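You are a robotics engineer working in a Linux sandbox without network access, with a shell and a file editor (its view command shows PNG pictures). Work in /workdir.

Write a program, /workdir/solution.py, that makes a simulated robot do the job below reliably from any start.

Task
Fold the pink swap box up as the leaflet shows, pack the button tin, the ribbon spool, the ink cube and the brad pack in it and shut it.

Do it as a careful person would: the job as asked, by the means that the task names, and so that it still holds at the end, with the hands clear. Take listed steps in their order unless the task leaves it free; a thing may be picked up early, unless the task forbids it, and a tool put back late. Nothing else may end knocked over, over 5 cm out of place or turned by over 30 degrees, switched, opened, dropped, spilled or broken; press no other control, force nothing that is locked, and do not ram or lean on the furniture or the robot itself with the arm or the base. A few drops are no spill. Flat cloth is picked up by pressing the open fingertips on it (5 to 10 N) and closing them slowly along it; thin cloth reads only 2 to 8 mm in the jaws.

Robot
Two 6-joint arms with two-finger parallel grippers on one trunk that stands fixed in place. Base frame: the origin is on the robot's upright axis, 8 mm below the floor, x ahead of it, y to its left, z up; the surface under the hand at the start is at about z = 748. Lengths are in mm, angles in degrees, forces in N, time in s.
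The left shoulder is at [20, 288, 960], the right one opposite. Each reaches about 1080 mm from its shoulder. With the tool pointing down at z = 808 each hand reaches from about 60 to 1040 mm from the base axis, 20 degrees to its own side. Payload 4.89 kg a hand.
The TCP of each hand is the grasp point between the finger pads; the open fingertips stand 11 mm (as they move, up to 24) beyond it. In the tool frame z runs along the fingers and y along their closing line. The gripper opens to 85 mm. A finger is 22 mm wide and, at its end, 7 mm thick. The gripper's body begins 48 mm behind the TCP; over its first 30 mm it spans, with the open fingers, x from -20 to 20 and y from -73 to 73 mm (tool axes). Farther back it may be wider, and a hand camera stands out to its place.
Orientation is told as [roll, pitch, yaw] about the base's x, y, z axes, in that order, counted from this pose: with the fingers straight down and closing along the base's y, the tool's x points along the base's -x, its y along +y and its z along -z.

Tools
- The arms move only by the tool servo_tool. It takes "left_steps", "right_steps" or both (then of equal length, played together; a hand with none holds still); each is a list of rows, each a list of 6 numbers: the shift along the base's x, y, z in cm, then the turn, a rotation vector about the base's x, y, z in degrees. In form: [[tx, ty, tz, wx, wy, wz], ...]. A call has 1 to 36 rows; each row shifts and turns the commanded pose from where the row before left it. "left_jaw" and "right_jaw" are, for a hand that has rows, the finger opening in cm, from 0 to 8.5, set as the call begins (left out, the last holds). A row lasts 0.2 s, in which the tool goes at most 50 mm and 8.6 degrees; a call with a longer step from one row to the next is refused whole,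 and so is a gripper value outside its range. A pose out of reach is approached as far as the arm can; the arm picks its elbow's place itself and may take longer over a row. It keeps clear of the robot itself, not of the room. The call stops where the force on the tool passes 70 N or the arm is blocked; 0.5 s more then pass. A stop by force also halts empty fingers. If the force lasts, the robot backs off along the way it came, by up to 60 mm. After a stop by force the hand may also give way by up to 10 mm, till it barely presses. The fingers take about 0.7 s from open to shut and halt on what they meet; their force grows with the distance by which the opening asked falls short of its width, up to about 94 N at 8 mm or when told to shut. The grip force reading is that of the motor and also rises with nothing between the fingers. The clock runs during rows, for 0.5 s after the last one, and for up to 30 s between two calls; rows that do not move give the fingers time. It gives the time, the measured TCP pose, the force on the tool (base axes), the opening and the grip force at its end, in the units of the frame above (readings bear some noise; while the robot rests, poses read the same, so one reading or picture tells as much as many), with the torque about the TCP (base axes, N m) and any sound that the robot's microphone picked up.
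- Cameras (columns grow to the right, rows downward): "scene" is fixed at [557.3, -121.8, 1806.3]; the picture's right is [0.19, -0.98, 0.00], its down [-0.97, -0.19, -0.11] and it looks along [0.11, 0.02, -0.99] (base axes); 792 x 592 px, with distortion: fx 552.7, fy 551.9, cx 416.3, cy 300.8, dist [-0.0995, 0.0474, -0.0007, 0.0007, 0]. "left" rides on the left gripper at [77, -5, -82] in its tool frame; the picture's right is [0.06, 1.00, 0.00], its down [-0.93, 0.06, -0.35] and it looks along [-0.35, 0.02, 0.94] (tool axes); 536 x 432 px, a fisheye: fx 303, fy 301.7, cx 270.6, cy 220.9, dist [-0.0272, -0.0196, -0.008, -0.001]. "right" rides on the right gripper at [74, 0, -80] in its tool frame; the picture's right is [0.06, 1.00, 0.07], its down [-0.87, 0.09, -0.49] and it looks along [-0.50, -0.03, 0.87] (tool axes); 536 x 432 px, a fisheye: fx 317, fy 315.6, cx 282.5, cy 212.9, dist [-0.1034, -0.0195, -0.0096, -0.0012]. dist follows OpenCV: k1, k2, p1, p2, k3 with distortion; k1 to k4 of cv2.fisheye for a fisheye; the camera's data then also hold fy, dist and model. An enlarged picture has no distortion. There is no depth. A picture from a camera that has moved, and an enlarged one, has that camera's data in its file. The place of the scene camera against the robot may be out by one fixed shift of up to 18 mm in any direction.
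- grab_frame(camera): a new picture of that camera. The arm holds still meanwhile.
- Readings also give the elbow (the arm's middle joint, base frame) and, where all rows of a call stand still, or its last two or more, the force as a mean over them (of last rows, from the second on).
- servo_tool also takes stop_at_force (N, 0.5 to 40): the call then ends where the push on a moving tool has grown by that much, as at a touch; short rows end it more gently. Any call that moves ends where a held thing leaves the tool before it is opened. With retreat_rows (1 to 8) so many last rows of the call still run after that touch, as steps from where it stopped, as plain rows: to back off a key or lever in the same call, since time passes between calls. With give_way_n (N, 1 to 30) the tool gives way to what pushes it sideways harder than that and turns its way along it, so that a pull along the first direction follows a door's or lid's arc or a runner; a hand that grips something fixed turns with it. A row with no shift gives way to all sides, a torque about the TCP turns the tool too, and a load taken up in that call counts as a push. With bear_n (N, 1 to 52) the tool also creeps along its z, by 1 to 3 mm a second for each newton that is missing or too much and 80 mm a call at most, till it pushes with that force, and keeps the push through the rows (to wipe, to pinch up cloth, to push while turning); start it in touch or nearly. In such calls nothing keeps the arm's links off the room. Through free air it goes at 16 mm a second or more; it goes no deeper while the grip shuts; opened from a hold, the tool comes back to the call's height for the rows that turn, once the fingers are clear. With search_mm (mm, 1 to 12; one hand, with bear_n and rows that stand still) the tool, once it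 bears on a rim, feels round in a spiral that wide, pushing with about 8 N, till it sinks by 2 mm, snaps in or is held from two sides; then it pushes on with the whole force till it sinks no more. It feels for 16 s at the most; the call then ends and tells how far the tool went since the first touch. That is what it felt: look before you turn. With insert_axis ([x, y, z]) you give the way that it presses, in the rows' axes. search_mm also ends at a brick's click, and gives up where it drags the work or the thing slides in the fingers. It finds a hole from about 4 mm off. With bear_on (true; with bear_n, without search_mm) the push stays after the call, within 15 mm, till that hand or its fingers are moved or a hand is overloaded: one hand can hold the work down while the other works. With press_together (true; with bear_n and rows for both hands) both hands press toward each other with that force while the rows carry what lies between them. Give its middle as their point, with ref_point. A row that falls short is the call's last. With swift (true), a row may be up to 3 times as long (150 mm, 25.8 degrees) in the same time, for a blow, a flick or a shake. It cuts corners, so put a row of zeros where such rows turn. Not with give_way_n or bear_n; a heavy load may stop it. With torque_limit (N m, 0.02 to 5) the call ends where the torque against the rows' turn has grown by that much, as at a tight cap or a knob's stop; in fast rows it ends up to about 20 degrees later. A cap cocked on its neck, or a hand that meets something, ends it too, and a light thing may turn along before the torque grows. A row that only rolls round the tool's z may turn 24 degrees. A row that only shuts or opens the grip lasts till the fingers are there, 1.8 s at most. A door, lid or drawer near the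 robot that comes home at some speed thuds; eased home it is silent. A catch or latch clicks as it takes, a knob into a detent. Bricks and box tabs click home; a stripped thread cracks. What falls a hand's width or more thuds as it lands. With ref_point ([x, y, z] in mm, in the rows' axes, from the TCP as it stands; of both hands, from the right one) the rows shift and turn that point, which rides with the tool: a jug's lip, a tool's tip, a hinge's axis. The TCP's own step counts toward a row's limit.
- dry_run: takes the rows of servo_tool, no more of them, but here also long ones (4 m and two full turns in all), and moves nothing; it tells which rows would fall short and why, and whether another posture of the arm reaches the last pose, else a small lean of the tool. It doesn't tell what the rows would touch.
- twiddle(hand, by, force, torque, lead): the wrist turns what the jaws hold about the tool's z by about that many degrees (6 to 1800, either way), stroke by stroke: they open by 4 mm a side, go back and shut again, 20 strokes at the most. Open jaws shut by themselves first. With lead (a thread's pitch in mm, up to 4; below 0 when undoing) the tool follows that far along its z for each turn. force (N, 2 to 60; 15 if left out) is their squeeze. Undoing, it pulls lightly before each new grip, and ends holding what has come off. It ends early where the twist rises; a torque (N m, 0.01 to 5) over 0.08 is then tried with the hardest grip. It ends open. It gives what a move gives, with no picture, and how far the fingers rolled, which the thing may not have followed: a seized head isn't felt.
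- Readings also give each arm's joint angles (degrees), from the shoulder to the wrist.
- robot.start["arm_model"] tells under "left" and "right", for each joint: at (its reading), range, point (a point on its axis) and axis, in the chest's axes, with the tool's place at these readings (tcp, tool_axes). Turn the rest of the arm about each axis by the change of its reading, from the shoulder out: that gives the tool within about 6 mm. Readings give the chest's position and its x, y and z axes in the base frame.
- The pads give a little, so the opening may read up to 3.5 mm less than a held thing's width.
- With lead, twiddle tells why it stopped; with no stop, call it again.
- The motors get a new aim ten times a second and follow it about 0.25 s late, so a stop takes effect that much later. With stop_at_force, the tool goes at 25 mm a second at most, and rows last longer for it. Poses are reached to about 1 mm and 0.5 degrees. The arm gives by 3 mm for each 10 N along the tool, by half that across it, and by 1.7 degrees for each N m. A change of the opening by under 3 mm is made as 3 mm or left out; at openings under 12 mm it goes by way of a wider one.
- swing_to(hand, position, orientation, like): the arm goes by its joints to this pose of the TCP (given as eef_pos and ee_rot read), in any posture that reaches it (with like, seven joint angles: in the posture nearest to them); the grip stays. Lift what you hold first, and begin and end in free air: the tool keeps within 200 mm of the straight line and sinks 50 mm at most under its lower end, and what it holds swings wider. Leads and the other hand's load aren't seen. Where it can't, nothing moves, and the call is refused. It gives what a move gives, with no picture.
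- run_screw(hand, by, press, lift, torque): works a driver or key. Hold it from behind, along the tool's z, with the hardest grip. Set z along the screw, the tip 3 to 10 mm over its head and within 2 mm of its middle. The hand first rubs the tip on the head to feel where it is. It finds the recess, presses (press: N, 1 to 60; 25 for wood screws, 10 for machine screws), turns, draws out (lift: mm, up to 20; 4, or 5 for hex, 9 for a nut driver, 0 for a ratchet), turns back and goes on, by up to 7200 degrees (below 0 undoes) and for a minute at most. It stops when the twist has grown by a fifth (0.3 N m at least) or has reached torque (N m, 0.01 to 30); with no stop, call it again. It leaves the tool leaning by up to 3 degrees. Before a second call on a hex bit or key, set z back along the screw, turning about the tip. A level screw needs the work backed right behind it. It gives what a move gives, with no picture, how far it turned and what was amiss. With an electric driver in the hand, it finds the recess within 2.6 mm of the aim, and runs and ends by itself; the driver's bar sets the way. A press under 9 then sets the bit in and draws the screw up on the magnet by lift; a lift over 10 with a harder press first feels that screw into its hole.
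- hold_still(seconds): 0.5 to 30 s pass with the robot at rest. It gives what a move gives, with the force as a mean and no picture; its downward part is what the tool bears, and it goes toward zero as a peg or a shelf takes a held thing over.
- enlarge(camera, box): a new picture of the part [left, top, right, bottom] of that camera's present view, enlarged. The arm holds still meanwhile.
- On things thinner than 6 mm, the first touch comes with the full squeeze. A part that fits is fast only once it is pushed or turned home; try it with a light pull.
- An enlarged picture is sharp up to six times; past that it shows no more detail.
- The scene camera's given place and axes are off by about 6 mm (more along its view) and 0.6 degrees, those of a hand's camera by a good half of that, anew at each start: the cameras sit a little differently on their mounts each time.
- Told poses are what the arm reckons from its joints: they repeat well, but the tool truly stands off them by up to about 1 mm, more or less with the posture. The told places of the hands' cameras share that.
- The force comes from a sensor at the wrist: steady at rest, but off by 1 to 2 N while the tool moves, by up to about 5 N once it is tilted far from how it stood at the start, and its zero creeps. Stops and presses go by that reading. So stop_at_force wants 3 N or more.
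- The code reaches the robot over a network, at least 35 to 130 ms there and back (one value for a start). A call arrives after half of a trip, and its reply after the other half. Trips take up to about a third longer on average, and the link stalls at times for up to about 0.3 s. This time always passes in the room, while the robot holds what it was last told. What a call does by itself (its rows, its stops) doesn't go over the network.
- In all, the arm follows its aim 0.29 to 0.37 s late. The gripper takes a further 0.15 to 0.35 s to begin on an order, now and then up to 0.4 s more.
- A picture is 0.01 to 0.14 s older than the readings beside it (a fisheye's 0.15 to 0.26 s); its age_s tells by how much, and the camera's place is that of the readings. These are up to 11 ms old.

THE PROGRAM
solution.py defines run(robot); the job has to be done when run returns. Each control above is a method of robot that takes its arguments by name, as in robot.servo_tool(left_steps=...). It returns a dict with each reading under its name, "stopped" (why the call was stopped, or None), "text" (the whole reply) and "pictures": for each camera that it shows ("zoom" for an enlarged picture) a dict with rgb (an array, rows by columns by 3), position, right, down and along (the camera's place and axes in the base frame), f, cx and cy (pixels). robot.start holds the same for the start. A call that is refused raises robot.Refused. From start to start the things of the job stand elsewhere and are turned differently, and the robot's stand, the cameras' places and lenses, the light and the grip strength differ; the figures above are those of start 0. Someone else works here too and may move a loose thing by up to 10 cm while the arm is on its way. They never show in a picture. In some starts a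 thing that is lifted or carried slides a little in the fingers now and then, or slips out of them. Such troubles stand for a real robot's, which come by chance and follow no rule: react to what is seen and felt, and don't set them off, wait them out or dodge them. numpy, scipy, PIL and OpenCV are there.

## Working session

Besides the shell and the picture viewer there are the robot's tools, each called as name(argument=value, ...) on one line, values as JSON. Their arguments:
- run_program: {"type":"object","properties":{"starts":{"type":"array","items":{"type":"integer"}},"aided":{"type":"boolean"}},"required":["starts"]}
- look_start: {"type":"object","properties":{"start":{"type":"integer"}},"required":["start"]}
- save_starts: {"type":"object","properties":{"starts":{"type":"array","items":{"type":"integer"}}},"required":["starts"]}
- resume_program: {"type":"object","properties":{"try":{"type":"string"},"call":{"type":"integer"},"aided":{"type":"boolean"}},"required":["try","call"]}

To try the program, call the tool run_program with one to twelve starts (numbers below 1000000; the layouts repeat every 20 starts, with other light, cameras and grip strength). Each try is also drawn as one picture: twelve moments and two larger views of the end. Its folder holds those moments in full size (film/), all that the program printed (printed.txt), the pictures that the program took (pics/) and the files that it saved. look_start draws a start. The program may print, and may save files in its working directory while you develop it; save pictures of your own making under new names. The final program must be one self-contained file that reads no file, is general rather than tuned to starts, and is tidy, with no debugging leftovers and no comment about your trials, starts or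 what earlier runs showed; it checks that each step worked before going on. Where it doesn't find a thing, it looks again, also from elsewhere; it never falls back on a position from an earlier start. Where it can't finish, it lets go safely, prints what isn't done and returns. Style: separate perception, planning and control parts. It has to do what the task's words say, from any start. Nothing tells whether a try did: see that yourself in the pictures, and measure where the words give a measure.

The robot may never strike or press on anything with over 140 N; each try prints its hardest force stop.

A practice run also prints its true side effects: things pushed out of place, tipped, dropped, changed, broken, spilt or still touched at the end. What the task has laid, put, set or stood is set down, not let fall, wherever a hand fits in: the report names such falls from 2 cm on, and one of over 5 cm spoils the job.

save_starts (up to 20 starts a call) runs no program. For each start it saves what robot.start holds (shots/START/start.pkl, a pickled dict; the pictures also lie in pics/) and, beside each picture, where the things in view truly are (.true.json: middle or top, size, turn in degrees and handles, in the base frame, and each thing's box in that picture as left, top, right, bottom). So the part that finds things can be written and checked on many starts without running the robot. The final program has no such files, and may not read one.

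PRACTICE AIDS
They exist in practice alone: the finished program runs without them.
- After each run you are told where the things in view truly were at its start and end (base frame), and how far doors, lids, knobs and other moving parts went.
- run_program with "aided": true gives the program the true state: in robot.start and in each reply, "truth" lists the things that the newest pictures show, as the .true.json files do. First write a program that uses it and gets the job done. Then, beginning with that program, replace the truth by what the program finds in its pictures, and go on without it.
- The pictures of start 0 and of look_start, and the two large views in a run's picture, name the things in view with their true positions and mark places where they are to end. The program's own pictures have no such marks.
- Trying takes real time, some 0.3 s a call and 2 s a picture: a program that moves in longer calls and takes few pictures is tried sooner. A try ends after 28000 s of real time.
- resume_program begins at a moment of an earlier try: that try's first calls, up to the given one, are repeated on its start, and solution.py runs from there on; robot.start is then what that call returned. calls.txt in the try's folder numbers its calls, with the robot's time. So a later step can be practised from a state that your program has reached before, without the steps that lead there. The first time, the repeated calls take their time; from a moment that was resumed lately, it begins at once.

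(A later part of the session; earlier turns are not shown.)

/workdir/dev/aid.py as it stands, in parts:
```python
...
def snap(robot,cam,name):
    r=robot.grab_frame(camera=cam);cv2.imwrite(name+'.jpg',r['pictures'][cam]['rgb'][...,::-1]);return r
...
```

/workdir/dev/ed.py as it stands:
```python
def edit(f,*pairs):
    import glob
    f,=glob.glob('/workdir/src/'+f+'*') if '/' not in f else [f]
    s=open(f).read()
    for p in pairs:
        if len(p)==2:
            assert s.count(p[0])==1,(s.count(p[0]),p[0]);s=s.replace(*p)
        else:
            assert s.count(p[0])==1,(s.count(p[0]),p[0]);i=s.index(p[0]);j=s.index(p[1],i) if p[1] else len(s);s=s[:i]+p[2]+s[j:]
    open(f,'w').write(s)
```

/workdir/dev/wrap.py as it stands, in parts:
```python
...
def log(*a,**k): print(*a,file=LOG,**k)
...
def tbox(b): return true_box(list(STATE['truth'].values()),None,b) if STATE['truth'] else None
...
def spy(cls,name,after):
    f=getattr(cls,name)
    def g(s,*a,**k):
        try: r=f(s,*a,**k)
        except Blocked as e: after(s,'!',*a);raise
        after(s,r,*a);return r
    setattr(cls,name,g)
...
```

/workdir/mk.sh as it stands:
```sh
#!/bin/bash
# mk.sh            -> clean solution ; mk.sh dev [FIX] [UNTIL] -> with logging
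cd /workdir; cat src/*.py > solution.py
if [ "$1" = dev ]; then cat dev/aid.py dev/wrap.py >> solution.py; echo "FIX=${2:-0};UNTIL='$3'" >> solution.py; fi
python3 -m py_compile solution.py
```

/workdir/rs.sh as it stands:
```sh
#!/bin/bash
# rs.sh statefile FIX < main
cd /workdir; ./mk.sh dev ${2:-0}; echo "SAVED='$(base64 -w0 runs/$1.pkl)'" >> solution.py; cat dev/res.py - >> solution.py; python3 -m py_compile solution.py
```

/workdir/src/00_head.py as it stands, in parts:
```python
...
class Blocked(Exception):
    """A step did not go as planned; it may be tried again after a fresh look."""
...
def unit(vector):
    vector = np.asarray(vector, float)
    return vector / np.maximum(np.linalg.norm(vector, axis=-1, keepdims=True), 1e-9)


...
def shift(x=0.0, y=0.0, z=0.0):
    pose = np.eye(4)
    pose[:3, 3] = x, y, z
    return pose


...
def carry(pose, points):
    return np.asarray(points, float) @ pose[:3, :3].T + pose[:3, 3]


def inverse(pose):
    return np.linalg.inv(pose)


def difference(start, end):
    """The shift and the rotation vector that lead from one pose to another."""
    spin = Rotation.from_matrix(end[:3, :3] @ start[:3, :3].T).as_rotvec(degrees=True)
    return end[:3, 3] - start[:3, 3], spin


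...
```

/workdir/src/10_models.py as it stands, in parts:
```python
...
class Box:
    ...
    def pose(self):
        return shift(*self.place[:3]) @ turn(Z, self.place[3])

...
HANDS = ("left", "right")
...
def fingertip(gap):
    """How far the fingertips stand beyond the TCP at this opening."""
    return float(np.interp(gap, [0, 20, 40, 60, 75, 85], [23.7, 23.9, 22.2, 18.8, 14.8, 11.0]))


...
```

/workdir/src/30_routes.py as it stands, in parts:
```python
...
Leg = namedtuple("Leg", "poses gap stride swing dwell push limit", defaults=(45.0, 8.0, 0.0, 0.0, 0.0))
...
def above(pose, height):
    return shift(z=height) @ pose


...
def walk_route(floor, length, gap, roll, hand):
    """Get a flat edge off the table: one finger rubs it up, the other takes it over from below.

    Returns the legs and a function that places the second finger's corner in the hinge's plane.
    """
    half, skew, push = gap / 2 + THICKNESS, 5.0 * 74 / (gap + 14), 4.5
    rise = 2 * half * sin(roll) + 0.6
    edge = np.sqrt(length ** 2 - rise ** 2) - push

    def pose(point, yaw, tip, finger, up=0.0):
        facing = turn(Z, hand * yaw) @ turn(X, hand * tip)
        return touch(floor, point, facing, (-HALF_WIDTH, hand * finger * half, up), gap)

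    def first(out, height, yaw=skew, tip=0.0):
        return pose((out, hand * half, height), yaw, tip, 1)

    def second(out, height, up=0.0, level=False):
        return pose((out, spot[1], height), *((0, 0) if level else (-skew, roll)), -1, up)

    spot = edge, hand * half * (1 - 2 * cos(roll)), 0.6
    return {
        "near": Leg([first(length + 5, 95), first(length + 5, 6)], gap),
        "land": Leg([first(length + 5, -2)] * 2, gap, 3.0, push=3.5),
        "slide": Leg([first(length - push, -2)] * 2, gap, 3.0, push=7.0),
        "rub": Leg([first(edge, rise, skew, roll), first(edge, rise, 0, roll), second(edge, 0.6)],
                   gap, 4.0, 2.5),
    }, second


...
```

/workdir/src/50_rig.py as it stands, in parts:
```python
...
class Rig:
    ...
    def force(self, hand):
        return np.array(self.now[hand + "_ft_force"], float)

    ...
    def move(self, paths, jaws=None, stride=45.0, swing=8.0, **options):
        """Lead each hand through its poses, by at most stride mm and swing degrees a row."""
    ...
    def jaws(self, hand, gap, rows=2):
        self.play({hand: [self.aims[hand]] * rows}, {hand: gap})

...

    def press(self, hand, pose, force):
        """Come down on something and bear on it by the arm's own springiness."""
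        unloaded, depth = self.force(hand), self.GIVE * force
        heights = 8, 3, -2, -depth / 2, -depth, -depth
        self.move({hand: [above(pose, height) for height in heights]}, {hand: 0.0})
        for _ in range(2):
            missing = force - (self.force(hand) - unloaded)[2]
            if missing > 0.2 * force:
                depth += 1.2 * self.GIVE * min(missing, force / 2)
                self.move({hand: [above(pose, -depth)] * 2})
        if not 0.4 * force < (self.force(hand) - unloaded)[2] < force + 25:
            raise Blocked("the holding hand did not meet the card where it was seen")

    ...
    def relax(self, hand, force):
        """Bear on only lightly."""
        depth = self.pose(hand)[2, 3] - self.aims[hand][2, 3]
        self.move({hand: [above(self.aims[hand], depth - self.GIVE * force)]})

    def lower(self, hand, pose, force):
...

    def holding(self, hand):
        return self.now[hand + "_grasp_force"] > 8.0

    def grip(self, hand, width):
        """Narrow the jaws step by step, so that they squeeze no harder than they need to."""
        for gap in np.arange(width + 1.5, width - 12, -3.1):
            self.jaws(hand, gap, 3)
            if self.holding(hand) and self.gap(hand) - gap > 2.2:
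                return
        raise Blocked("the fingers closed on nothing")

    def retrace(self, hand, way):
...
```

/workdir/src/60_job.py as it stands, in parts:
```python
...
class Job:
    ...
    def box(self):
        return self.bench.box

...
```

```bash
cd /workdir && python3 - <<'E'
exec(open('dev/ed.py').read())
edit('50',('''    def holding(self, hand):
        return self.now[hand + "_grasp_force"] > 8.0

    def grip(self, hand, width):
        """Narrow the jaws step by step, so that they squeeze no harder than they need to."""
        for gap in np.arange(width + 1.5, width - 12, -3.1):
            self.jaws(hand, gap, 3)
            if self.holding(hand) and self.gap(hand) - gap > 2.2:
                return
        raise Blocked("the fingers closed on nothing")
''','''    def holding(self, hand, force=8.0):
        return self.now[hand + "_grasp_force"] > force

    def bite(self, hand, gap):
        """The jaws make no small changes, so they come to a gap from a wider one."""
        self.jaws(hand, self.gap(hand) + 4, 1)
        self.jaws(hand, gap, 3)

    def grip(self, hand, width):
        """Feel for the thing's true width, then squeeze no harder than is needed; a pack would crush."""
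        for gap in np.arange(1.08 * width, 0.85 * width, -0.6):
            self.bite(hand, gap)
            if self.holding(hand, 0.8):
                break
        for gap in self.gap(hand) - np.arange(2.7, 10.0, 1.4):
            self.bite(hand, gap)
            if self.holding(hand, 11.0):
                break
        if not self.holding(hand):
            raise Blocked("the fingers closed on nothing")
'''))
E
./rs.sh 079_start81/state_23 <<'E'
def main(job):
    log(job.box.place, job.sides)
    def after(s,r,*a):
        b=STATE['job'].box;t=tbox(b);tr=STATE['truth'].get('pink swap box left side')
        log('\n   c%d'%s.robot.calls,*['%s%s aim%s rot%s F%s g%.1f'%(h[0],carry(inverse(b.pose)@s.pose(h),(0,0,fingertip(s.gap(h)))),carry(inverse(b.pose)@s.aims[h],(0,0,fingertip(s.gap(h)))),difference(s.aims[h],s.pose(h))[1],(b.pose[:3,:3].T@s.force(h)),s.gap(h)) for h in a[0]],tr and (tr['now'],tr['foot_top_z']),end='')
        if 'left' in a[0] and s.pose('left')[2,3]<b.place[2]+40: snap(s.robot,'left','l%d'%s.robot.calls);snap(s.robot,'right','r%d'%s.robot.calls)
    spy(Rig,'play',after)
    job.todo[0][1](0)
E
```

```text
(no output)
```

resume_program(try="079_start81", call=23, aided=true)

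```text
start 81: the program ran to its end; ended at 32 s after 1 calls; force stops 0; side effects: none; picture: runs/083_start81/film.png
truly, at the start (base frame, mm): pink swap box middle [570.0, 82.0, 737.0], turned 7.0 degrees; button tin middle [551.0, -240.0, 751.0], turned -163.0 degrees; pink swap box inside top [570.0, 84.0, 738.0], turned 7.0 degrees; ribbon spool middle [431.0, -270.0, 751.0], turned -162.0 degrees; ink cube middle [487.0, -202.0, 751.0], turned -45.0 degrees; brad pack middle [519.0, -313.0, 751.0], turned 20.0 degrees; supplies board middle [508.0, -251.0, 738.0], turned 156.0 degrees; pink swap box right side middle [686.0, 97.0, 737.0], turned to 0.0 degrees (shut 90.0, open 0.0); pink swap box back wall middle [557.0, 188.0, 737.0], turned to -0.0 degrees (shut 90.0, open 0.0); pink swap box right back ear middle [673.0, 202.0, 737.0], turned to 0.0 degrees (shut 90.0, open 0.0); pink swap box front wall middle [583.0, -24.0, 737.0], turned to -0.0 degrees (shut 90.0, open 0.0); pink swap box right front ear middle [699.0, -10.0, 737.0], turned to -0.0 degrees (shut 90.0, open 0.0); pink swap box left side middle [454.0, 68.0, 737.0], turned to 0.0 degrees (shut 90.0, open 0.0); pink swap box wall top middle [586.0, -52.0, 737.0], turned to -0.0 degrees (shut 90.0, open 0.0); pink swap box left back ear middle [441.0, 174.0, 737.0], turned to 0.0 degrees (shut 90.0, open 0.0); pink swap box lid middle [544.0, 289.0, 737.0], turned to 0.0 degrees (shut 90.0, open 0.0)
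truly, at the end (base frame, mm): pink swap box middle [570.0, 82.0, 737.0], turned 7.0 degrees; button tin middle [551.0, -240.0, 751.0], turned -163.0 degrees; pink swap box inside top [570.0, 84.0, 738.0], turned 7.0 degrees; ribbon spool middle [431.0, -270.0, 751.0], turned -162.0 degrees; ink cube middle [487.0, -202.0, 751.0], turned -45.0 degrees; brad pack middle [519.0, -313.0, 751.0], turned 20.0 degrees; pink swap box left side middle [454.0, 68.0, 737.0], turned to 0.0 degrees (shut 90.0, open 0.0); pink swap box right front ear middle [699.0, -10.0, 737.0], turned to -0.0 degrees (shut 90.0, open 0.0); pink swap box right side middle [686.0, 97.0, 737.0], turned to 0.0 degrees (shut 90.0, open 0.0); pink swap box front wall middle [583.0, -24.0, 737.0], turned to -0.0 degrees (shut 90.0, open 0.0); pink swap box left front ear middle [467.0, -38.0, 737.0], turned to -0.0 degrees (shut 90.0, open 0.0); pink swap box left back ear middle [441.0, 174.0, 737.0], turned to 0.0 degrees (shut 90.0, open 0.0); pink swap box wall top middle [586.0, -52.0, 737.0], turned to -0.0 degrees (shut 90.0, open 0.0); pink swap box inner wall middle [590.0, -79.0, 737.0], turned to -0.0 degrees (shut 90.0, open 0.0); pink swap box back wall middle [557.0, 188.0, 737.0], turned to 0.0 degrees (shut 90.0, open 0.0); pink swap box right back ear middle [673.0, 202.0, 737.0], turned to 0.0 degrees (shut 90.0, open 0.0)
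truly, parts that move: pink swap box right side turns from 90 (shut) to 0 (open) degrees: 0 at the start, 0 to 0 on the way, 0 at the end; pink swap box back wall turns from 90 (shut) to 0 (open) degrees: -0 at the start, -0 to -0 on the way, 0 at the end; pink swap box right back ear turns from 90 (shut) to 0 (open) degrees: 0 at the start, 0 to 0 on the way, 0 at the end; pink swap box front wall turns from 90 (shut) to 0 (open) degrees: -0 at the start, -0 to -0 on the way, -0 at the end; pink swap box right front ear turns from 90 (shut) to 0 (open) degrees: -0 at the start, -0 to -0 on the way, -0 at the end; pink swap box left side turns from 90 (shut) to 0 (open) degrees: 0 at the start, 0 to 0 on the way, 0 at the end; pink swap box wall top turns from 90 (shut) to 0 (open) degrees: -0 at the start, -0 to -0 on the way, -0 at the end; pink swap box left back ear turns from 90 (shut) to 0 (open) degrees: 0 at the start, 0 to 0 on the way, 0 at the end
```

```bash
cd /workdir && sed 's/  */ /g' runs/083_start81/log.txt | cut -c1-260 | head -30; ls runs/083_start81
```

```text
[570.4 81.4 735.5 7. ] ['left side', 'right side']
^
 File "solution.py", line 2431, in after
 log('\n c%d'%s.robot.calls,*['%s%s aim%s rot%s F%s g%.1f'%(h[0],carry(inverse(b.pose)@s.pose(h),(0,0,fingertip(s.gap(h)))),carry(inverse(b.pose)@s.aims[h],(0,0,fingertip(s.gap(h)))),difference(s.aims[h],s.pose(h))[1],(b.pose[:3,:3].T@s.force(h)),s.gap(h)) for
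 ~~^^^^^^^^^^^^^^
KeyError: 'foot_top_z'

calls.txt
film
film.png
log.txt
pics
printed.txt
solution.py
```

```bash
cd /workdir && cat >> dev/res.py <<'E'
def fine(name,pics=True):
    def after(s,r,*a):
        b=STATE['job'].box;tr=STATE['truth'].get('pink swap box '+name);t=tbox(b)
        log('\n   c%d'%s.robot.calls,*['%s%s aim%s rot%s F%s g%.1f'%(h[0],carry(inverse(b.pose)@s.pose(h),(0,0,fingertip(s.gap(h)))),b.pose[:3,:3].T@(s.aims[h]-s.pose(h))[:3,3],difference(s.aims[h],s.pose(h))[1],(b.pose[:3,:3].T@s.force(h)),s.gap(h)) for h in a[0]],tr and tr['now'],t and t.place,end='')
        if pics and max(s.pose(h)[2,3] for h in HANDS)<b.place[2]+40: [snap(s.robot,h,'%s%02d'%(h[0],s.robot.calls)) for h in HANDS]
    spy(Rig,'play',after)
E
./rs.sh 079_start81/state_23 <<'E'
def main(job):
    fine('left side')
    job.todo[0][1](0)
E
```

```text
(no output)
```

resume_program(try="079_start81", call=23, aided=true)

```text
start 81: the program ran to its end; ended at 67 s after 33 calls; force stops 0; side effects: none; picture: runs/084_start81/film.png
truly, at the start (base frame, mm): pink swap box middle [570.0, 82.0, 737.0], turned 7.0 degrees; button tin middle [551.0, -240.0, 751.0], turned -163.0 degrees; pink swap box inside top [570.0, 84.0, 738.0], turned 7.0 degrees; ribbon spool middle [431.0, -270.0, 751.0], turned -162.0 degrees; ink cube middle [487.0, -202.0, 751.0], turned -45.0 degrees; brad pack middle [519.0, -313.0, 751.0], turned 20.0 degrees; supplies board middle [508.0, -251.0, 738.0], turned 156.0 degrees; pink swap box right side middle [686.0, 97.0, 737.0], turned to 0.0 degrees (shut 90.0, open 0.0); pink swap box back wall middle [557.0, 188.0, 737.0], turned to -0.0 degrees (shut 90.0, open 0.0); pink swap box right back ear middle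 [673.0, 202.0, 737.0], turned to 0.0 degrees (shut 90.0, open 0.0); pink swap box front wall middle [583.0, -24.0, 737.0], turned to -0.0 degrees (shut 90.0, open 0.0); pink swap box right front ear middle [699.0, -10.0, 737.0], turned to -0.0 degrees (shut 90.0, open 0.0); pink swap box left side middle [454.0, 68.0, 737.0], turned to 0.0 degrees (shut 90.0, open 0.0); pink swap box wall top middle [586.0, -52.0, 737.0], turned to -0.0 degrees (shut 90.0, open 0.0); pink swap box left back ear middle [441.0, 174.0, 737.0], turned to 0.0 degrees (shut 90.0, open 0.0); pink swap box lid middle [544.0, 289.0, 737.0], turned to 0.0 degrees (shut 90.0, open 0.0)
truly, at the end (base frame, mm): pink swap box middle [572.0, 84.0, 737.0], turned 6.0 degrees; button tin middle [551.0, -240.0, 751.0], turned -163.0 degrees; pink swap box inside top [572.0, 85.0, 738.0], turned 6.0 degrees; ribbon spool middle [431.0, -270.0, 751.0], turned -162.0 degrees; ink cube middle [487.0, -202.0, 751.0], turned -45.0 degrees; brad pack middle [519.0, -313.0, 751.0], turned 20.0 degrees; pink swap box left back ear middle [445.0, 176.0, 737.0], turned to 0.0 degrees (shut 90.0, open 0.0); pink swap box left lid wing middle [443.0, 282.0, 737.0], turned to 0.0 degrees (shut 90.0, open 0.0); pink swap box left front ear middle [469.0, -36.0, 737.0], turned to 0.0 degrees (shut 90.0, open 0.0); pink swap box inner wall middle [591.0, -78.0, 737.0], turned to -0.0 degrees (shut 90.0, open 0.0); pink swap box wall top middle [587.0, -51.0, 737.0], turned to -0.0 degrees (shut 90.0, open 0.0); pink swap box lid middle [549.0, 291.0, 737.0], turned to -0.0 degrees (shut 90.0, open 0.0); pink swap box back wall middle [560.0, 190.0, 737.0], turned to 0.0 degrees (shut 90.0, open 0.0); pink swap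 box front wall middle [584.0, -23.0, 737.0], turned to 0.0 degrees (shut 90.0, open 0.0); pink swap box left side middle [456.0, 70.0, 737.0], turned to 0.1 degrees (shut 90.0, open 0.0); supplies board middle [508.0, -251.0, 738.0], turned 156.0 degrees
truly, parts that move: pink swap box right side turns from 90 (shut) to 0 (open) degrees: 0 at the start, 0 to 0 on the way, 0 at the end; pink swap box back wall turns from 90 (shut) to 0 (open) degrees: -0 at the start, -0 to -0 on the way, 0 at the end; pink swap box right back ear turns from 90 (shut) to 0 (open) degrees: 0 at the start, 0 to 0 on the way, 0 at the end; pink swap box front wall turns from 90 (shut) to 0 (open) degrees: -0 at the start, -0 to -0 on the way, 0 at the end; pink swap box right front ear turns from 90 (shut) to 0 (open) degrees: -0 at the start, -0 to -0 on the way, 0 at the end; pink swap box left side turns from 90 (shut) to 0 (open) degrees: 0 at the start, 0 to 4.9 on the way, 0.1 at the end; pink swap box wall top turns from 90 (shut) to 0 (open) degrees: -0 at the start, -0 to -0 on the way, -0 at the end; pink swap box left back ear turns from 90 (shut) to 0 (open) degrees: 0 at the start, 0 to 0 on the way, 0 at the end
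```

```bash
cd /workdir && sed 's/  */ /g' runs/084_start81/log.txt | cut -c1-260 | head -30; ls runs/084_start81
```

```text
 c1 l[-161.2 -1.6 95.2] aim[ 0.3 0.5 -0.1] rot[ 0. -0.2 -0.2] F[-0.3 -0.3 -0.2] g60.2 r[ 75.3 -69.5 111.2] aim[-0.1 0.4 0.3] rot[ 0.1 -0.1 -0.2] F[-0.4 0.5 1.9] g0.0 0.0 [570. 82.2 735. 7.1] gl 1.2 0.93
 c4 r[ 42.1 -36.1 7.7] aim[ -0.1 0.2 -12.3] rot[ 0.2 0.2 -0. ] F[-9.1 -2.2 31.6] g0.0 0.0 [570. 82.2 735. 7.1] press r 32N
 c5 l[-159.9 -1. 6.9] aim[-1.2 -0. -0.9] rot[0.3 0.4 0.4] F[ 0.3 -0.1 0.6] g60.2 0.0 [570. 82.2 735. 7.1]
 c8 l[-160.4 -0.8 0.1] aim[-0.7 -0.3 -2.1] rot[0.1 0.1 0.4] F[0.2 0.5 3.7] g60.2 0.0 [570. 82.2 735. 7.1] feel 0.0mm 3.1N
 c11 l[-153.2 -0.9 0.3] aim[ 1.6 -0.2 -2.2] rot[-0.1 0.4 -0.1] F[-8.5 1.4 6.5] g60.5 -0.0 [571. 82.8 735. 7.1]
 c14 l[-153.2 -0.9 0.2] aim[ 0.6 -0.2 -2.2] rot[-0.1 0.3 -0.2] F[-5.6 -0.7 6.1] g60.2 -0.0 [571. 82.8 735. 7.1] feel -1.0mm 5.8N
 c17 l[-152.2 1.7 3.2] aim[ 0.1 -0.6 0.4] rot[0.3 0.4 0.4] F[-3.7 0.4 -1.5] g60.2 4.7 [571. 83. 735. 7.]
 c20 l[-129.2 1.4 38.3] aim[-0.5 -0.3 -0.5] rot[0.3 0.2 0.2] F[-0.6 -0.4 -0.3] g60.2 0.1 [572. 83.6 735. 6.4]
 c21 l[-152.7 0.2 9.7] aim[ 0.2 -0.2 0.3] rot[0.1 0.1 0.1] F[ 0.3 0.4 -0.3] g0.0 0.1 [572. 83.6 735. 6.4]
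 c24 l[-64.7 -0. 12.4] aim[-0.2 0.1 -0.4] rot[0.1 0.1 0.1] F[ 0.1 -0.2 0.3] g0.0 0.1 [572. 83.6 735. 6.4] dwell 0N 30N
 c28 l[-118.1 0.6 98.5] aim[-0.5 -0.6 0.1] rot[0.1 0.1 0.1] F[ 0.1 -0.3 0.6] g0.0 0.1 [572. 83.6 735. 6.4] l: [0 0 1] 
 c29 r[ 74.7 -69. 111.8] aim[ 0.5 -0.2 -0.3] rot[ 0. -0. -0.] F[-0.7 0.2 1. ] g0.0 0.1 [572. 83.6 735. 6.4]
 c30 l[-109. 160. 283.7] aim[-0.5 -0.1 0.6] rot[0.4 0. 0.2] F[-0.7 -0.3 0.7] g84.8 r[-117.8 -153.6 284.3] aim[-0.1 -0.1 0.1] rot[ 0.1 -0.2 -0. ] F[0.9 0.1 0.1] g85.1 0.1 [572. 83.5 735. 6.4]
 L1 0.95 ls=2
001_look.pkl
calls.txt
film
film.png
l05.jpg
l08.jpg
l11.jpg
l14.jpg
l17.jpg
l21.jpg
l24.jpg
log.txt
pics
printed.txt
r06.jpg
r09.jpg
r12.jpg
r15.jpg
r18.jpg
r22.jpg
r25.jpg
solution.py
```

```bash
cd /workdir && python3 - <<'E'
import cv2,numpy as np
d='runs/084_start81/'
im=[cv2.imread(d+n+'.jpg') for n in ('l14','l17','r15','r18')]
cv2.imwrite('dev/m.png',cv2.resize(np.vstack([np.hstack(im[:2]),np.hstack(im[2:])]),None,fx=1.4,fy=1.4))
E
grep -n "def fingertip" -B6 -A6 src/*.py | head -40
```

```text
src/10_models.py-121-OTHER = {"left": "right", "right": "left"}
src/10_models.py-122-OPEN = 85.0
src/10_models.py-123-HALF_WIDTH, THICKNESS = 11.0, 7.0
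src/10_models.py-124-FINGER_BALLS, HAND_BALLS = 6, 13
src/10_models.py-125-
src/10_models.py-126-
src/10_models.py:127:def fingertip(gap):
src/10_models.py-128-    """How far the fingertips stand beyond the TCP at this opening."""
src/10_models.py-129-    return float(np.interp(gap, [0, 20, 40, 60, 75, 85], [23.7, 23.9, 22.2, 18.8, 14.8, 11.0]))
src/10_models.py-130-
src/10_models.py-131-
src/10_models.py-132-def gripper_balls(gap):
src/10_models.py-133-    """Balls (x, y, z, radius) in the tool frame that stand for the gripper and the last link."""
```

View /workdir/dev/m.png

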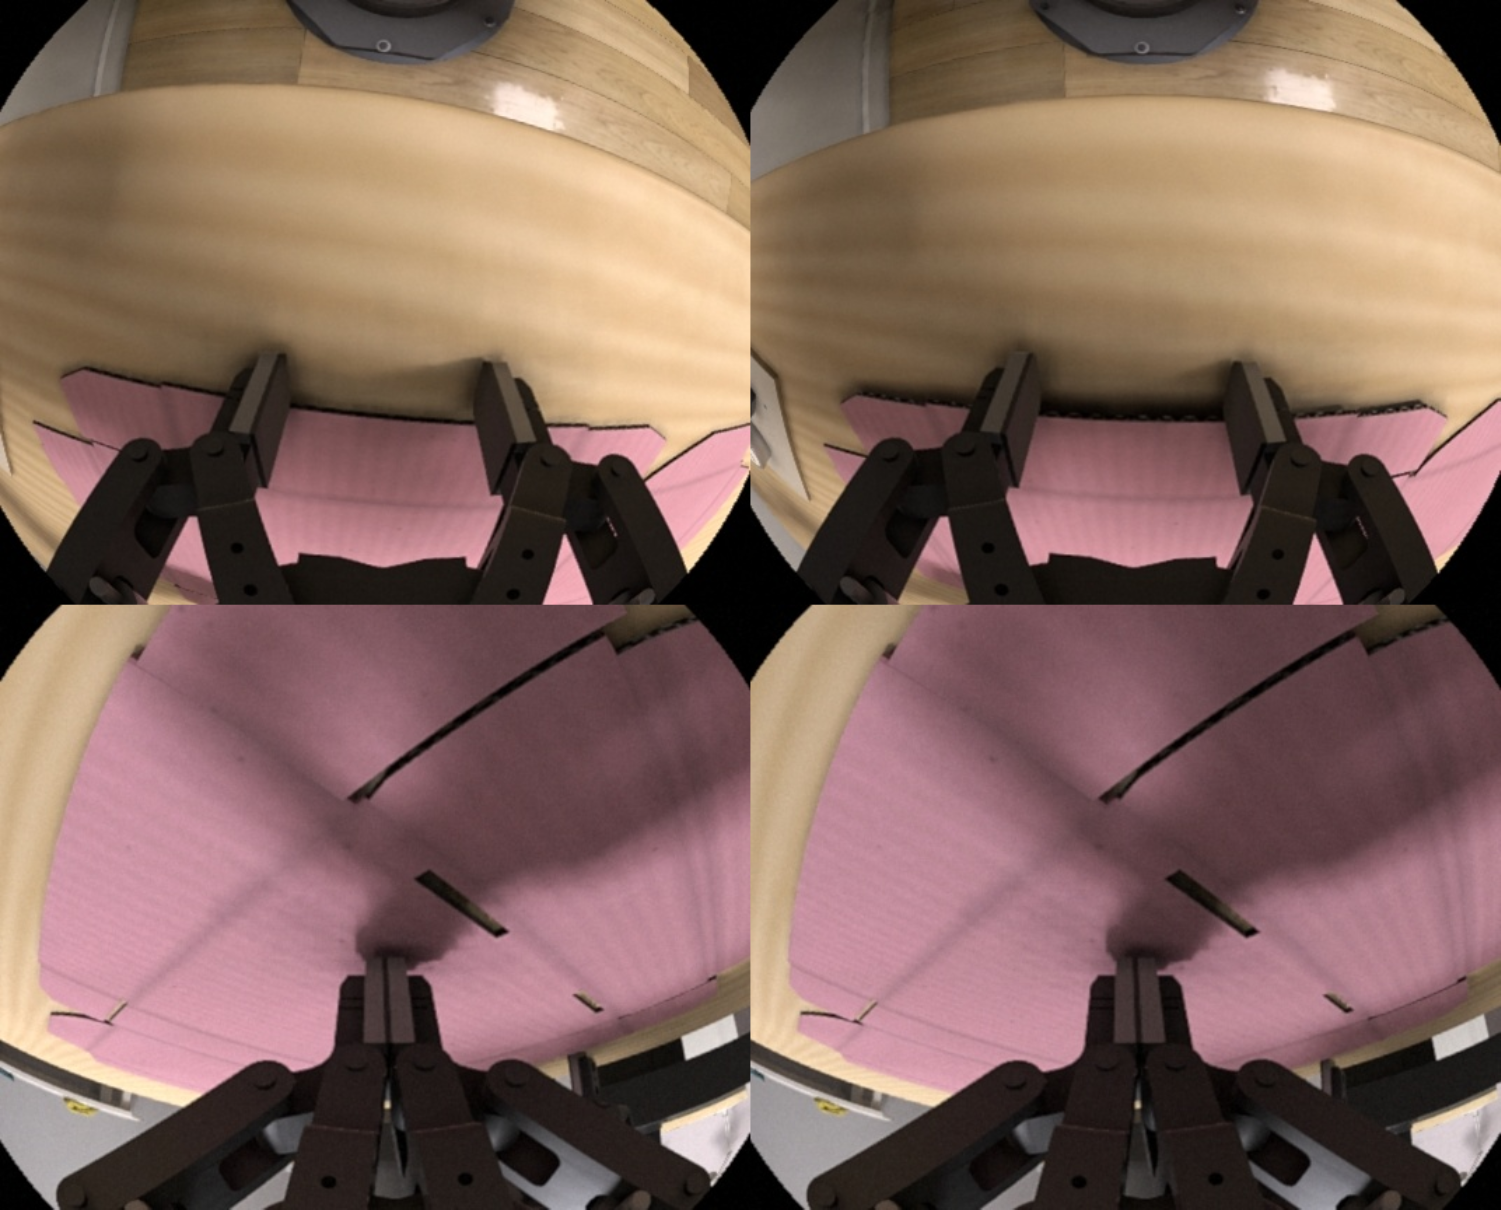

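```bash
cd /workdir && grep -n "walk_route" src/*.py && sed -n '/^def back_routes/,/^def /p' src/30_routes.py && python3 - <<'E'
exec(open('dev/ed.py').read())
edit('30',('''                   gap, 4.0, 2.5),
    }, second''','''                   gap, 4.0, 2.5),
        "take over": Leg([second(edge - 0.6, 0.6)] * 2, gap, 3.0, push=9.0),
    }, lambda out, height, **options: second(out - 0.6, height, **options)'''))
E
./rs.sh 079_start81/state_23 <<'E'
def main(job):
    fine('left side',False)
    job.todo[0][1](0)
E
```

```text
src/30_routes.py:46:def walk_route(floor, length, gap, roll, hand):
src/30_routes.py:86:        route, finger = walk_route(floor, PANELS[name].length, 60.0, 4.5, hand)
src/30_routes.py:125:        route, finger = walk_route(floor, 104.0, 42.0, 8.0, hand)
src/30_routes.py:181:        route, finger = walk_route(floor, 245.8, 60.0, 12.0, hand)
def back_routes(box):
    """Lift the flap's edge; the finger climbs faster than the edge, or only the lid's crease would bend."""
    floor, (out, height) = box.hinge("back wall") @ shift(z=-CARD / 2), box.reach("flap")
    way = ((8, 243), (15, 244.5), (25, 246), (35, 247), (50, 248), (65, 247), (76, 243), (85, 237), (93, 232))
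    for hand in (1, -1):
        route, finger = walk_route(floor, 245.8, 60.0, 12.0, hand)
        arc = [finger(radius * cos(angle), radius * sin(angle), 14) for angle, radius in way
               if radius * cos(angle) < out - 4]
        if height > 20:
            route = {"near": Leg([finger(out + 14, height + 80), finger(out + 14, height, 16)], 60.0)}
        yield {**route,
               "raise": Leg(arc, 60.0, 20.0, 4.0, 2.0),
               "leave": Leg(arc[-2:-6:-1] + [finger(215, 135), finger(245, 150), finger(245, 220)], 60.0)}


def wall_share(box):
```

resume_program(try="079_start81", call=23, aided=true)

```text
start 81: the program ran to its end; ended at 66 s after 21 calls; force stops 0; side effects: none; picture: runs/085_start81/film.png
truly, at the start (base frame, mm): pink swap box middle [570.0, 82.0, 737.0], turned 7.0 degrees; button tin middle [551.0, -240.0, 751.0], turned -163.0 degrees; pink swap box inside top [570.0, 84.0, 738.0], turned 7.0 degrees; ribbon spool middle [431.0, -270.0, 751.0], turned -162.0 degrees; ink cube middle [487.0, -202.0, 751.0], turned -45.0 degrees; brad pack middle [519.0, -313.0, 751.0], turned 20.0 degrees; supplies board middle [508.0, -251.0, 738.0], turned 156.0 degrees; pink swap box right side middle [686.0, 97.0, 737.0], turned to 0.0 degrees (shut 90.0, open 0.0); pink swap box back wall middle [557.0, 188.0, 737.0], turned to -0.0 degrees (shut 90.0, open 0.0); pink swap box right back ear middle [673.0, 202.0, 737.0], turned to 0.0 degrees (shut 90.0, open 0.0); pink swap box front wall middle [583.0, -24.0, 737.0], turned to -0.0 degrees (shut 90.0, open 0.0); pink swap box right front ear middle [699.0, -10.0, 737.0], turned to -0.0 degrees (shut 90.0, open 0.0); pink swap box left side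 middle [454.0, 68.0, 737.0], turned to 0.0 degrees (shut 90.0, open 0.0); pink swap box wall top middle [586.0, -52.0, 737.0], turned to -0.0 degrees (shut 90.0, open 0.0); pink swap box left back ear middle [441.0, 174.0, 737.0], turned to 0.0 degrees (shut 90.0, open 0.0); pink swap box lid middle [544.0, 289.0, 737.0], turned to 0.0 degrees (shut 90.0, open 0.0)
truly, at the end (base frame, mm): pink swap box middle [575.0, 84.0, 737.0], turned 6.0 degrees; button tin middle [551.0, -240.0, 751.0], turned -163.0 degrees; pink swap box inside top [575.0, 86.0, 738.0], turned 6.0 degrees; ribbon spool middle [431.0, -270.0, 751.0], turned -162.0 degrees; ink cube middle [487.0, -202.0, 751.0], turned -45.0 degrees; brad pack middle [519.0, -313.0, 751.0], turned 20.0 degrees; pink swap box left back ear middle [449.0, 178.0, 737.0], turned to 0.0 degrees (shut 90.0, open 0.0); pink swap box left front ear middle [470.0, -35.0, 737.0], turned to 0.0 degrees (shut 90.0, open 0.0); pink swap box left lid wing middle [448.0, 284.0, 737.0], turned to 0.0 degrees (shut 90.0, open 0.0); pink swap box inner wall middle [592.0, -78.0, 737.0], turned to -0.0 degrees (shut 90.0, open 0.0); pink swap box wall top middle [589.0, -51.0, 737.0], turned to -0.0 degrees (shut 90.0, open 0.0); pink swap box back wall middle [565.0, 190.0, 737.0], turned to 0.0 degrees (shut 90.0, open 0.0); pink swap box lid middle [555.0, 291.0, 737.0], turned to -0.0 degrees (shut 90.0, open 0.0); pink swap box front wall middle [586.0, -22.0, 737.0], turned to 0.0 degrees (shut 90.0, open 0.0); pink swap box left side middle [459.0, 72.0, 737.0], turned to 0.1 degrees (shut 90.0, open 0.0); supplies board middle [508.0, -251.0, 738.0], turned 156.0 degrees
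truly, parts that move: pink swap box right side turns from 90 (shut) to 0 (open) degrees: 0 at the start, 0 to 0 on the way, 0 at the end; pink swap box back wall turns from 90 (shut) to 0 (open) degrees: -0 at the start, -0 to -0 on the way, 0 at the end; pink swap box right back ear turns from 90 (shut) to 0 (open) degrees: 0 at the start, 0 to 0 on the way, 0 at the end; pink swap box front wall turns from 90 (shut) to 0 (open) degrees: -0 at the start, -0 to -0 on the way, 0 at the end; pink swap box right front ear turns from 90 (shut) to 0 (open) degrees: -0 at the start, -0 to -0 on the way, 0 at the end; pink swap box left side turns from 90 (shut) to 0 (open) degrees: 0 at the start, 0 to 0.4 on the way, 0.1 at the end; pink swap box wall top turns from 90 (shut) to 0 (open) degrees: -0 at the start, -0 to -0 on the way, -0 at the end; pink swap box left back ear turns from 90 (shut) to 0 (open) degrees: 0 at the start, 0 to 0 on the way, 0 at the end
```

```bash
cd /workdir && sed 's/  */ /g' runs/085_start81/log.txt | cut -c1-200 | head -30
```

```text
 c1 l[-161.4 -0.9 94.9] aim[ 0.5 -0.1 0.2] rot[ 0.2 -0.1 -0.1] F[-0.7 -0.2 0.6] g60.2 r[ 75.1 -70. 111.3] aim[0.1 0.9 0.2] rot[ 0.1 0. -0.2] F[-0.5 0.5 2.3] g0.0 0.0 [570. 82.2 735. 7.1] gl 1.1 0.92
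 c4 r[ 42.6 -36. 7.7] aim[ -0.7 0.2 -12.3] rot[ 0.4 0.2 -0.2] F[-8.7 -2.2 31.4] g0.0 0.0 [570. 82.2 735. 7.1] press r 31N
 c5 l[-161.6 -1.3 6.4] aim[ 0.5 0.2 -0.4] rot[ 0. 0.3 -0.1] F[-0.2 -0.4 0.3] g60.2 0.0 [570. 82.2 735. 7.1]
 c6 l[-161.4 -1.2 0.3] aim[ 0.4 0.1 -2.3] rot[-0. 0.2 -0. ] F[0.3 0.3 2.9] g60.2 0.0 [570. 82.2 735. 7.1] feel 0.0mm 2.6N
 c7 l[-153.8 -1.7 0.1] aim[ 2.2 0.5 -2.1] rot[-0.1 0.4 -0.4] F[-7.2 -1.4 6.1] g60.2 -0.0 [570. 82.8 735. 7.1] feel 0.0mm 7.6N
 c8 l[-152.1 0.9 3.8] aim[ 0.9 0.1 -0.2] rot[-0.1 0.4 0.4] F[-4.1 0.1 -0.1] g60.2 0.4 [571.8 83. 735. 6.8]
 c9 l[-152. 0.9 3.8] aim[ 1.4 0.1 -0.2] rot[-0.1 0.4 0.4] F[-4.2 0.2 0. ] g60.2 0.4 [571.8 83. 735. 6.8]
 c10 l[-150.8 1.8 3.5] aim[ 2.2 -0.9 0.1] rot[-0.1 0.6 0.6] F[-6.9 0.7 0.6] g60.2 -0.0 [573. 83.6 735. 6.4]
 c11 l[-149.7 1.9 3.4] aim[ 3. -0.8 0.3] rot[0.1 0.8 0.8] F[-10.1 3.7 2.2] g60.5 -0.0 [573. 83.8 735. 6.3] feel 4.0mm 6.0N
 c12 l[-124. 0.7 38.3] aim[-0.2 0.3 -0.5] rot[-0.2 0.2 0.2] F[-0.4 -0.2 0.4] g60.2 0.1 [575. 84. 735. 5.7]
 c13 l[-147.3 -0.5 10.6] aim[-0.3 0.4 -0.6] rot[-0.1 0.1 -0.1] F[ 0.8 0.9 -0.1] g0.0 0.1 [575. 84. 735. 5.7]
 c14 l[-60. -0.6 12.2] aim[ 0.1 0.5 -0.2] rot[-0.1 0.1 -0.1] F[-0.1 -0.3 0.2] g0.0 0.1 [575. 84. 735. 5.7] dwell 1N 28N
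 c16 l[-113.3 -0.3 98.9] aim[-0.3 0.3 -0.3] rot[-0.1 0.1 -0.1] F[ 0.1 -0.3 0.1] g0.0 0.1 [575. 84. 735. 5.7] l: [0 0 0] 
 c17 r[ 75.4 -69.4 111.9] aim[-0.1 0.2 -0.4] rot[ 0.1 -0.1 -0.2] F[-0.5 0.2 1.6] g0.0 0.1 [575. 84. 735. 5.7]
 c18 l[-108.5 159.1 284.3] aim[-1.1 0.7 0.1] rot[0.3 0.1 0.1] F[-0.2 -0.6 0.1] g85.1 r[-118.2 -153.6 284.4] aim[ 0.4 -0.1 0. ] rot[-0.1 -0.1 0.2] F[ 1.2 0.3 -0.3] g85.1 0.1 [575. 84. 735. 5.7]
 L1 moved [ 6. 2. -1.] 0.95 ls=2
```

```bash
cd /workdir && python3 - <<'E'
exec(open('dev/ed.py').read())
edit('30',('''        "take over": Leg([second(edge - 0.6, 0.6)] * 2, gap, 3.0, push=9.0),
    }, lambda out, height, **options: second(out - 0.6, height, **options)''','''    }, second'''))
edit('50',('''    def press(self, hand, pose, force):
        """Come down on something and bear on it by the arm's own springiness."""
        unloaded, depth = self.force(hand), self.GIVE * force
        heights = 8, 3, -2, -depth / 2, -depth, -depth
        self.move({hand: [above(pose, height) for height in heights]}, {hand: 0.0})
        for _ in range(2):
            missing = force - (self.force(hand) - unloaded)[2]
            if missing > 0.2 * force:
                depth += 1.2 * self.GIVE * min(missing, force / 2)
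                self.move({hand: [above(pose, -depth)] * 2})
''','''    def loaded(self, pose, force):
        """The aim that pushes straight down at a pose; the arm gives twice as much along the tool."""
        along = pose[:3, 2]
        return shift(*(-self.GIVE * force * unit(Z + along[2] * along))) @ pose

    def press(self, hand, pose, force):
        """Come down on something and bear on it by the arm's own springiness."""
        unloaded, load = self.force(hand), force
        rising = [self.loaded(pose, push) for push in (5, force / 2, force, force)]
        self.move({hand: [above(pose, 8), above(pose, 3), *rising]}, {hand: 0.0})
        for _ in range(2):
            missing = force - (self.force(hand) - unloaded)[2]
            if missing > 0.2 * force:
                load += 1.2 * min(missing, force / 2)
                self.move({hand: [self.loaded(pose, load)] * 2})
'''),('''        depth = self.pose(hand)[2, 3] - self.aims[hand][2, 3]
        self.move({hand: [above(self.aims[hand], depth - self.GIVE * force)]})
''','''        spring = (self.pose(hand) - self.aims[hand])[:3, 3]
        self.move({hand: [self.loaded(shift(*spring) @ self.aims[hand], force)]})
'''))
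E
grep -n "def base_holds" -A16 src/*.py; grep -n "def tab_press" -A12 src/*.py;  grep -n "def hover" -A6 src/3*.py src/4*.py
./rs.sh 079_start81/state_23 <<'E'
def main(job):
    fine('left side',False)
    job.todo[0][1](0)
E
```

```text
src/30_routes.py:357:def base_holds(box, bearings=range(0, 360, 45)):
src/30_routes.py-358-    """Poses in which shut fingertips stand on the base, leaning toward one of the bearings."""
src/30_routes.py-359-    grid = itertools.product((-42, 0, 42), (-36, 0, 36), (18, 28, 38), bearings, range(0, 360, 90))
src/30_routes.py-360-    return np.array([touch(box.pose, (x, y, CARD + sin(lean) * (THICKNESS if roll % 180 else HALF_WIDTH)),
src/30_routes.py-361-                           turn(Z, toward) @ tilt(lean) @ turn(Z, roll))
src/30_routes.py-362-                     for x, y, lean, toward, roll in grid])
src/30_routes.py-363-
src/30_routes.py-364-
src/30_routes.py-365-def tab_press(box, hold):
src/30_routes.py-366-    """A hold on the base, moved so that the fingers' lowest edge stands on one end of the wall top."""
src/30_routes.py-367-    local = inverse(box.pose) @ hold
src/30_routes.py-368-    tip, along = carry(local, fingertip(0) * Z), local[:3, 2]
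src/30_routes.py-369-    edge = tip + (tip[2] - CARD) * (along[2] * along - Z) / (1 - along[2] ** 2)
src/30_routes.py-370-    return box.pose @ shift(*((-66 * np.sign(along[0]), -76.5, 53.2) - edge)) @ local
src/30_routes.py-371-
src/30_routes.py-372-
src/30_routes.py-373-def wall_holds(box):
src/30_routes.py:365:def tab_press(box, hold):
src/30_routes.py-366-    """A hold on the base, moved so that the fingers' lowest edge stands on one end of the wall top."""
src/30_routes.py-367-    local = inverse(box.pose) @ hold
src/30_routes.py-368-    tip, along = carry(local, fingertip(0) * Z), local[:3, 2]
src/30_routes.py-369-    edge = tip + (tip[2] - CARD) * (along[2] * along - Z) / (1 - along[2] ** 2)
src/30_routes.py-370-    return box.pose @ shift(*((-66 * np.sign(along[0]), -76.5, 53.2) - edge)) @ local
src/30_routes.py-371-
src/30_routes.py-372-
src/30_routes.py-373-def wall_holds(box):
src/30_routes.py-374-    """Poses in which the end of the shut fingers bears on the front wall's outer top edge."""
src/30_routes.py-375-    grid = itertools.product((-20, 0, 20), (36, 42), (0, 180))
src/30_routes.py-376-    return np.array([touch(box.pose, (x, -83, 53), turn(Z, -90) @ tilt(lean) @ ACROSS, (0, -2, 0))
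src/30_routes.py-377-                     @ turn(Z, roll) for x, lean, roll in grid])
src/40_plan.py:26:def hover(hold):
src/40_plan.py-27-    return behind(above(hold, 15), HOVER)
src/40_plan.py-28-
src/40_plan.py-29-
src/40_plan.py-30-def poses_of(route):
src/40_plan.py-31-    return np.array([pose for leg in route.values() for pose in leg.poses])
src/40_plan.py-32-
```

resume_program(try="079_start81", call=23, aided=true)

```text
start 81: the program ran to its end; ended at 64 s after 20 calls; force stops 0; side effects: none; picture: runs/086_start81/film.png
truly, at the start (base frame, mm): pink swap box middle [570.0, 82.0, 737.0], turned 7.0 degrees; button tin middle [551.0, -240.0, 751.0], turned -163.0 degrees; pink swap box inside top [570.0, 84.0, 738.0], turned 7.0 degrees; ribbon spool middle [431.0, -270.0, 751.0], turned -162.0 degrees; ink cube middle [487.0, -202.0, 751.0], turned -45.0 degrees; brad pack middle [519.0, -313.0, 751.0], turned 20.0 degrees; supplies board middle [508.0, -251.0, 738.0], turned 156.0 degrees; pink swap box right side middle [686.0, 97.0, 737.0], turned to 0.0 degrees (shut 90.0, open 0.0); pink swap box back wall middle [557.0, 188.0, 737.0], turned to -0.0 degrees (shut 90.0, open 0.0); pink swap box right back ear middle [673.0, 202.0, 737.0], turned to 0.0 degrees (shut 90.0, open 0.0); pink swap box front wall middle [583.0, -24.0, 737.0], turned to -0.0 degrees (shut 90.0, open 0.0); pink swap box right front ear middle [699.0, -10.0, 737.0], turned to -0.0 degrees (shut 90.0, open 0.0); pink swap box left side middle [454.0, 68.0, 737.0], turned to 0.0 degrees (shut 90.0, open 0.0); pink swap box wall top middle [586.0, -52.0, 737.0], turned to -0.0 degrees (shut 90.0, open 0.0); pink swap box left back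 ear middle [441.0, 174.0, 737.0], turned to 0.0 degrees (shut 90.0, open 0.0); pink swap box lid middle [544.0, 289.0, 737.0], turned to 0.0 degrees (shut 90.0, open 0.0)
truly, at the end (base frame, mm): pink swap box middle [572.0, 84.0, 737.0], turned 7.0 degrees; button tin middle [551.0, -240.0, 751.0], turned -163.0 degrees; pink swap box inside top [571.0, 85.0, 738.0], turned 7.0 degrees; ribbon spool middle [431.0, -270.0, 751.0], turned -162.0 degrees; ink cube middle [487.0, -202.0, 751.0], turned -45.0 degrees; brad pack middle [519.0, -313.0, 751.0], turned 20.0 degrees; pink swap box left back ear middle [453.0, 170.0, 763.0], turned to -39.4 degrees (shut 90.0, open 0.0); pink swap box left front ear middle [475.0, -29.0, 763.0], turned to -39.4 degrees (shut 90.0, open 0.0); pink swap box left lid wing middle [441.0, 281.0, 737.0], turned to 0.0 degrees (shut 90.0, open 0.0); pink swap box left side middle [482.0, 73.0, 762.0], turned to 93.0 degrees (shut 90.0, open 0.0); pink swap box lid middle [547.0, 291.0, 737.0], turned to -0.0 degrees (shut 90.0, open 0.0); pink swap box back wall middle [559.0, 190.0, 737.0], turned to 0.0 degrees (shut 90.0, open 0.0); pink swap box inner wall middle [591.0, -78.0, 737.0], turned to -0.0 degrees (shut 90.0, open 0.0); pink swap box wall top middle [587.0, -51.0, 737.0], turned to -0.0 degrees (shut 90.0, open 0.0); pink swap box front wall middle [584.0, -22.0, 737.0], turned to 0.0 degrees (shut 90.0, open 0.0); supplies board middle [508.0, -251.0, 738.0], turned 156.0 degrees
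truly, parts that move: pink swap box right side turns from 90 (shut) to 0 (open) degrees: 0 at the start, 0 to 0 on the way, 0 at the end; pink swap box back wall turns from 90 (shut) to 0 (open) degrees: -0 at the start, -0 to -0 on the way, 0 at the end; pink swap box right back ear turns from 90 (shut) to 0 (open) degrees: 0 at the start, 0 to 0 on the way, 0 at the end; pink swap box front wall turns from 90 (shut) to 0 (open) degrees: -0 at the start, -0 to -0 on the way, 0 at the end; pink swap box right front ear turns from 90 (shut) to 0 (open) degrees: -0 at the start, -0 to -0 on the way, 0 at the end; pink swap box left side turns from 90 (shut) to 0 (open) degrees: 0 at the start, 0 to 158.7 on the way, 93 at the end; pink swap box wall top turns from 90 (shut) to 0 (open) degrees: -0 at the start, -0 to -0 on the way, -0 at the end; pink swap box left back ear turns from 90 (shut) to 0 (open) degrees: 0 at the start, -71.6 to 0 on the way, -39.4 at the end
```

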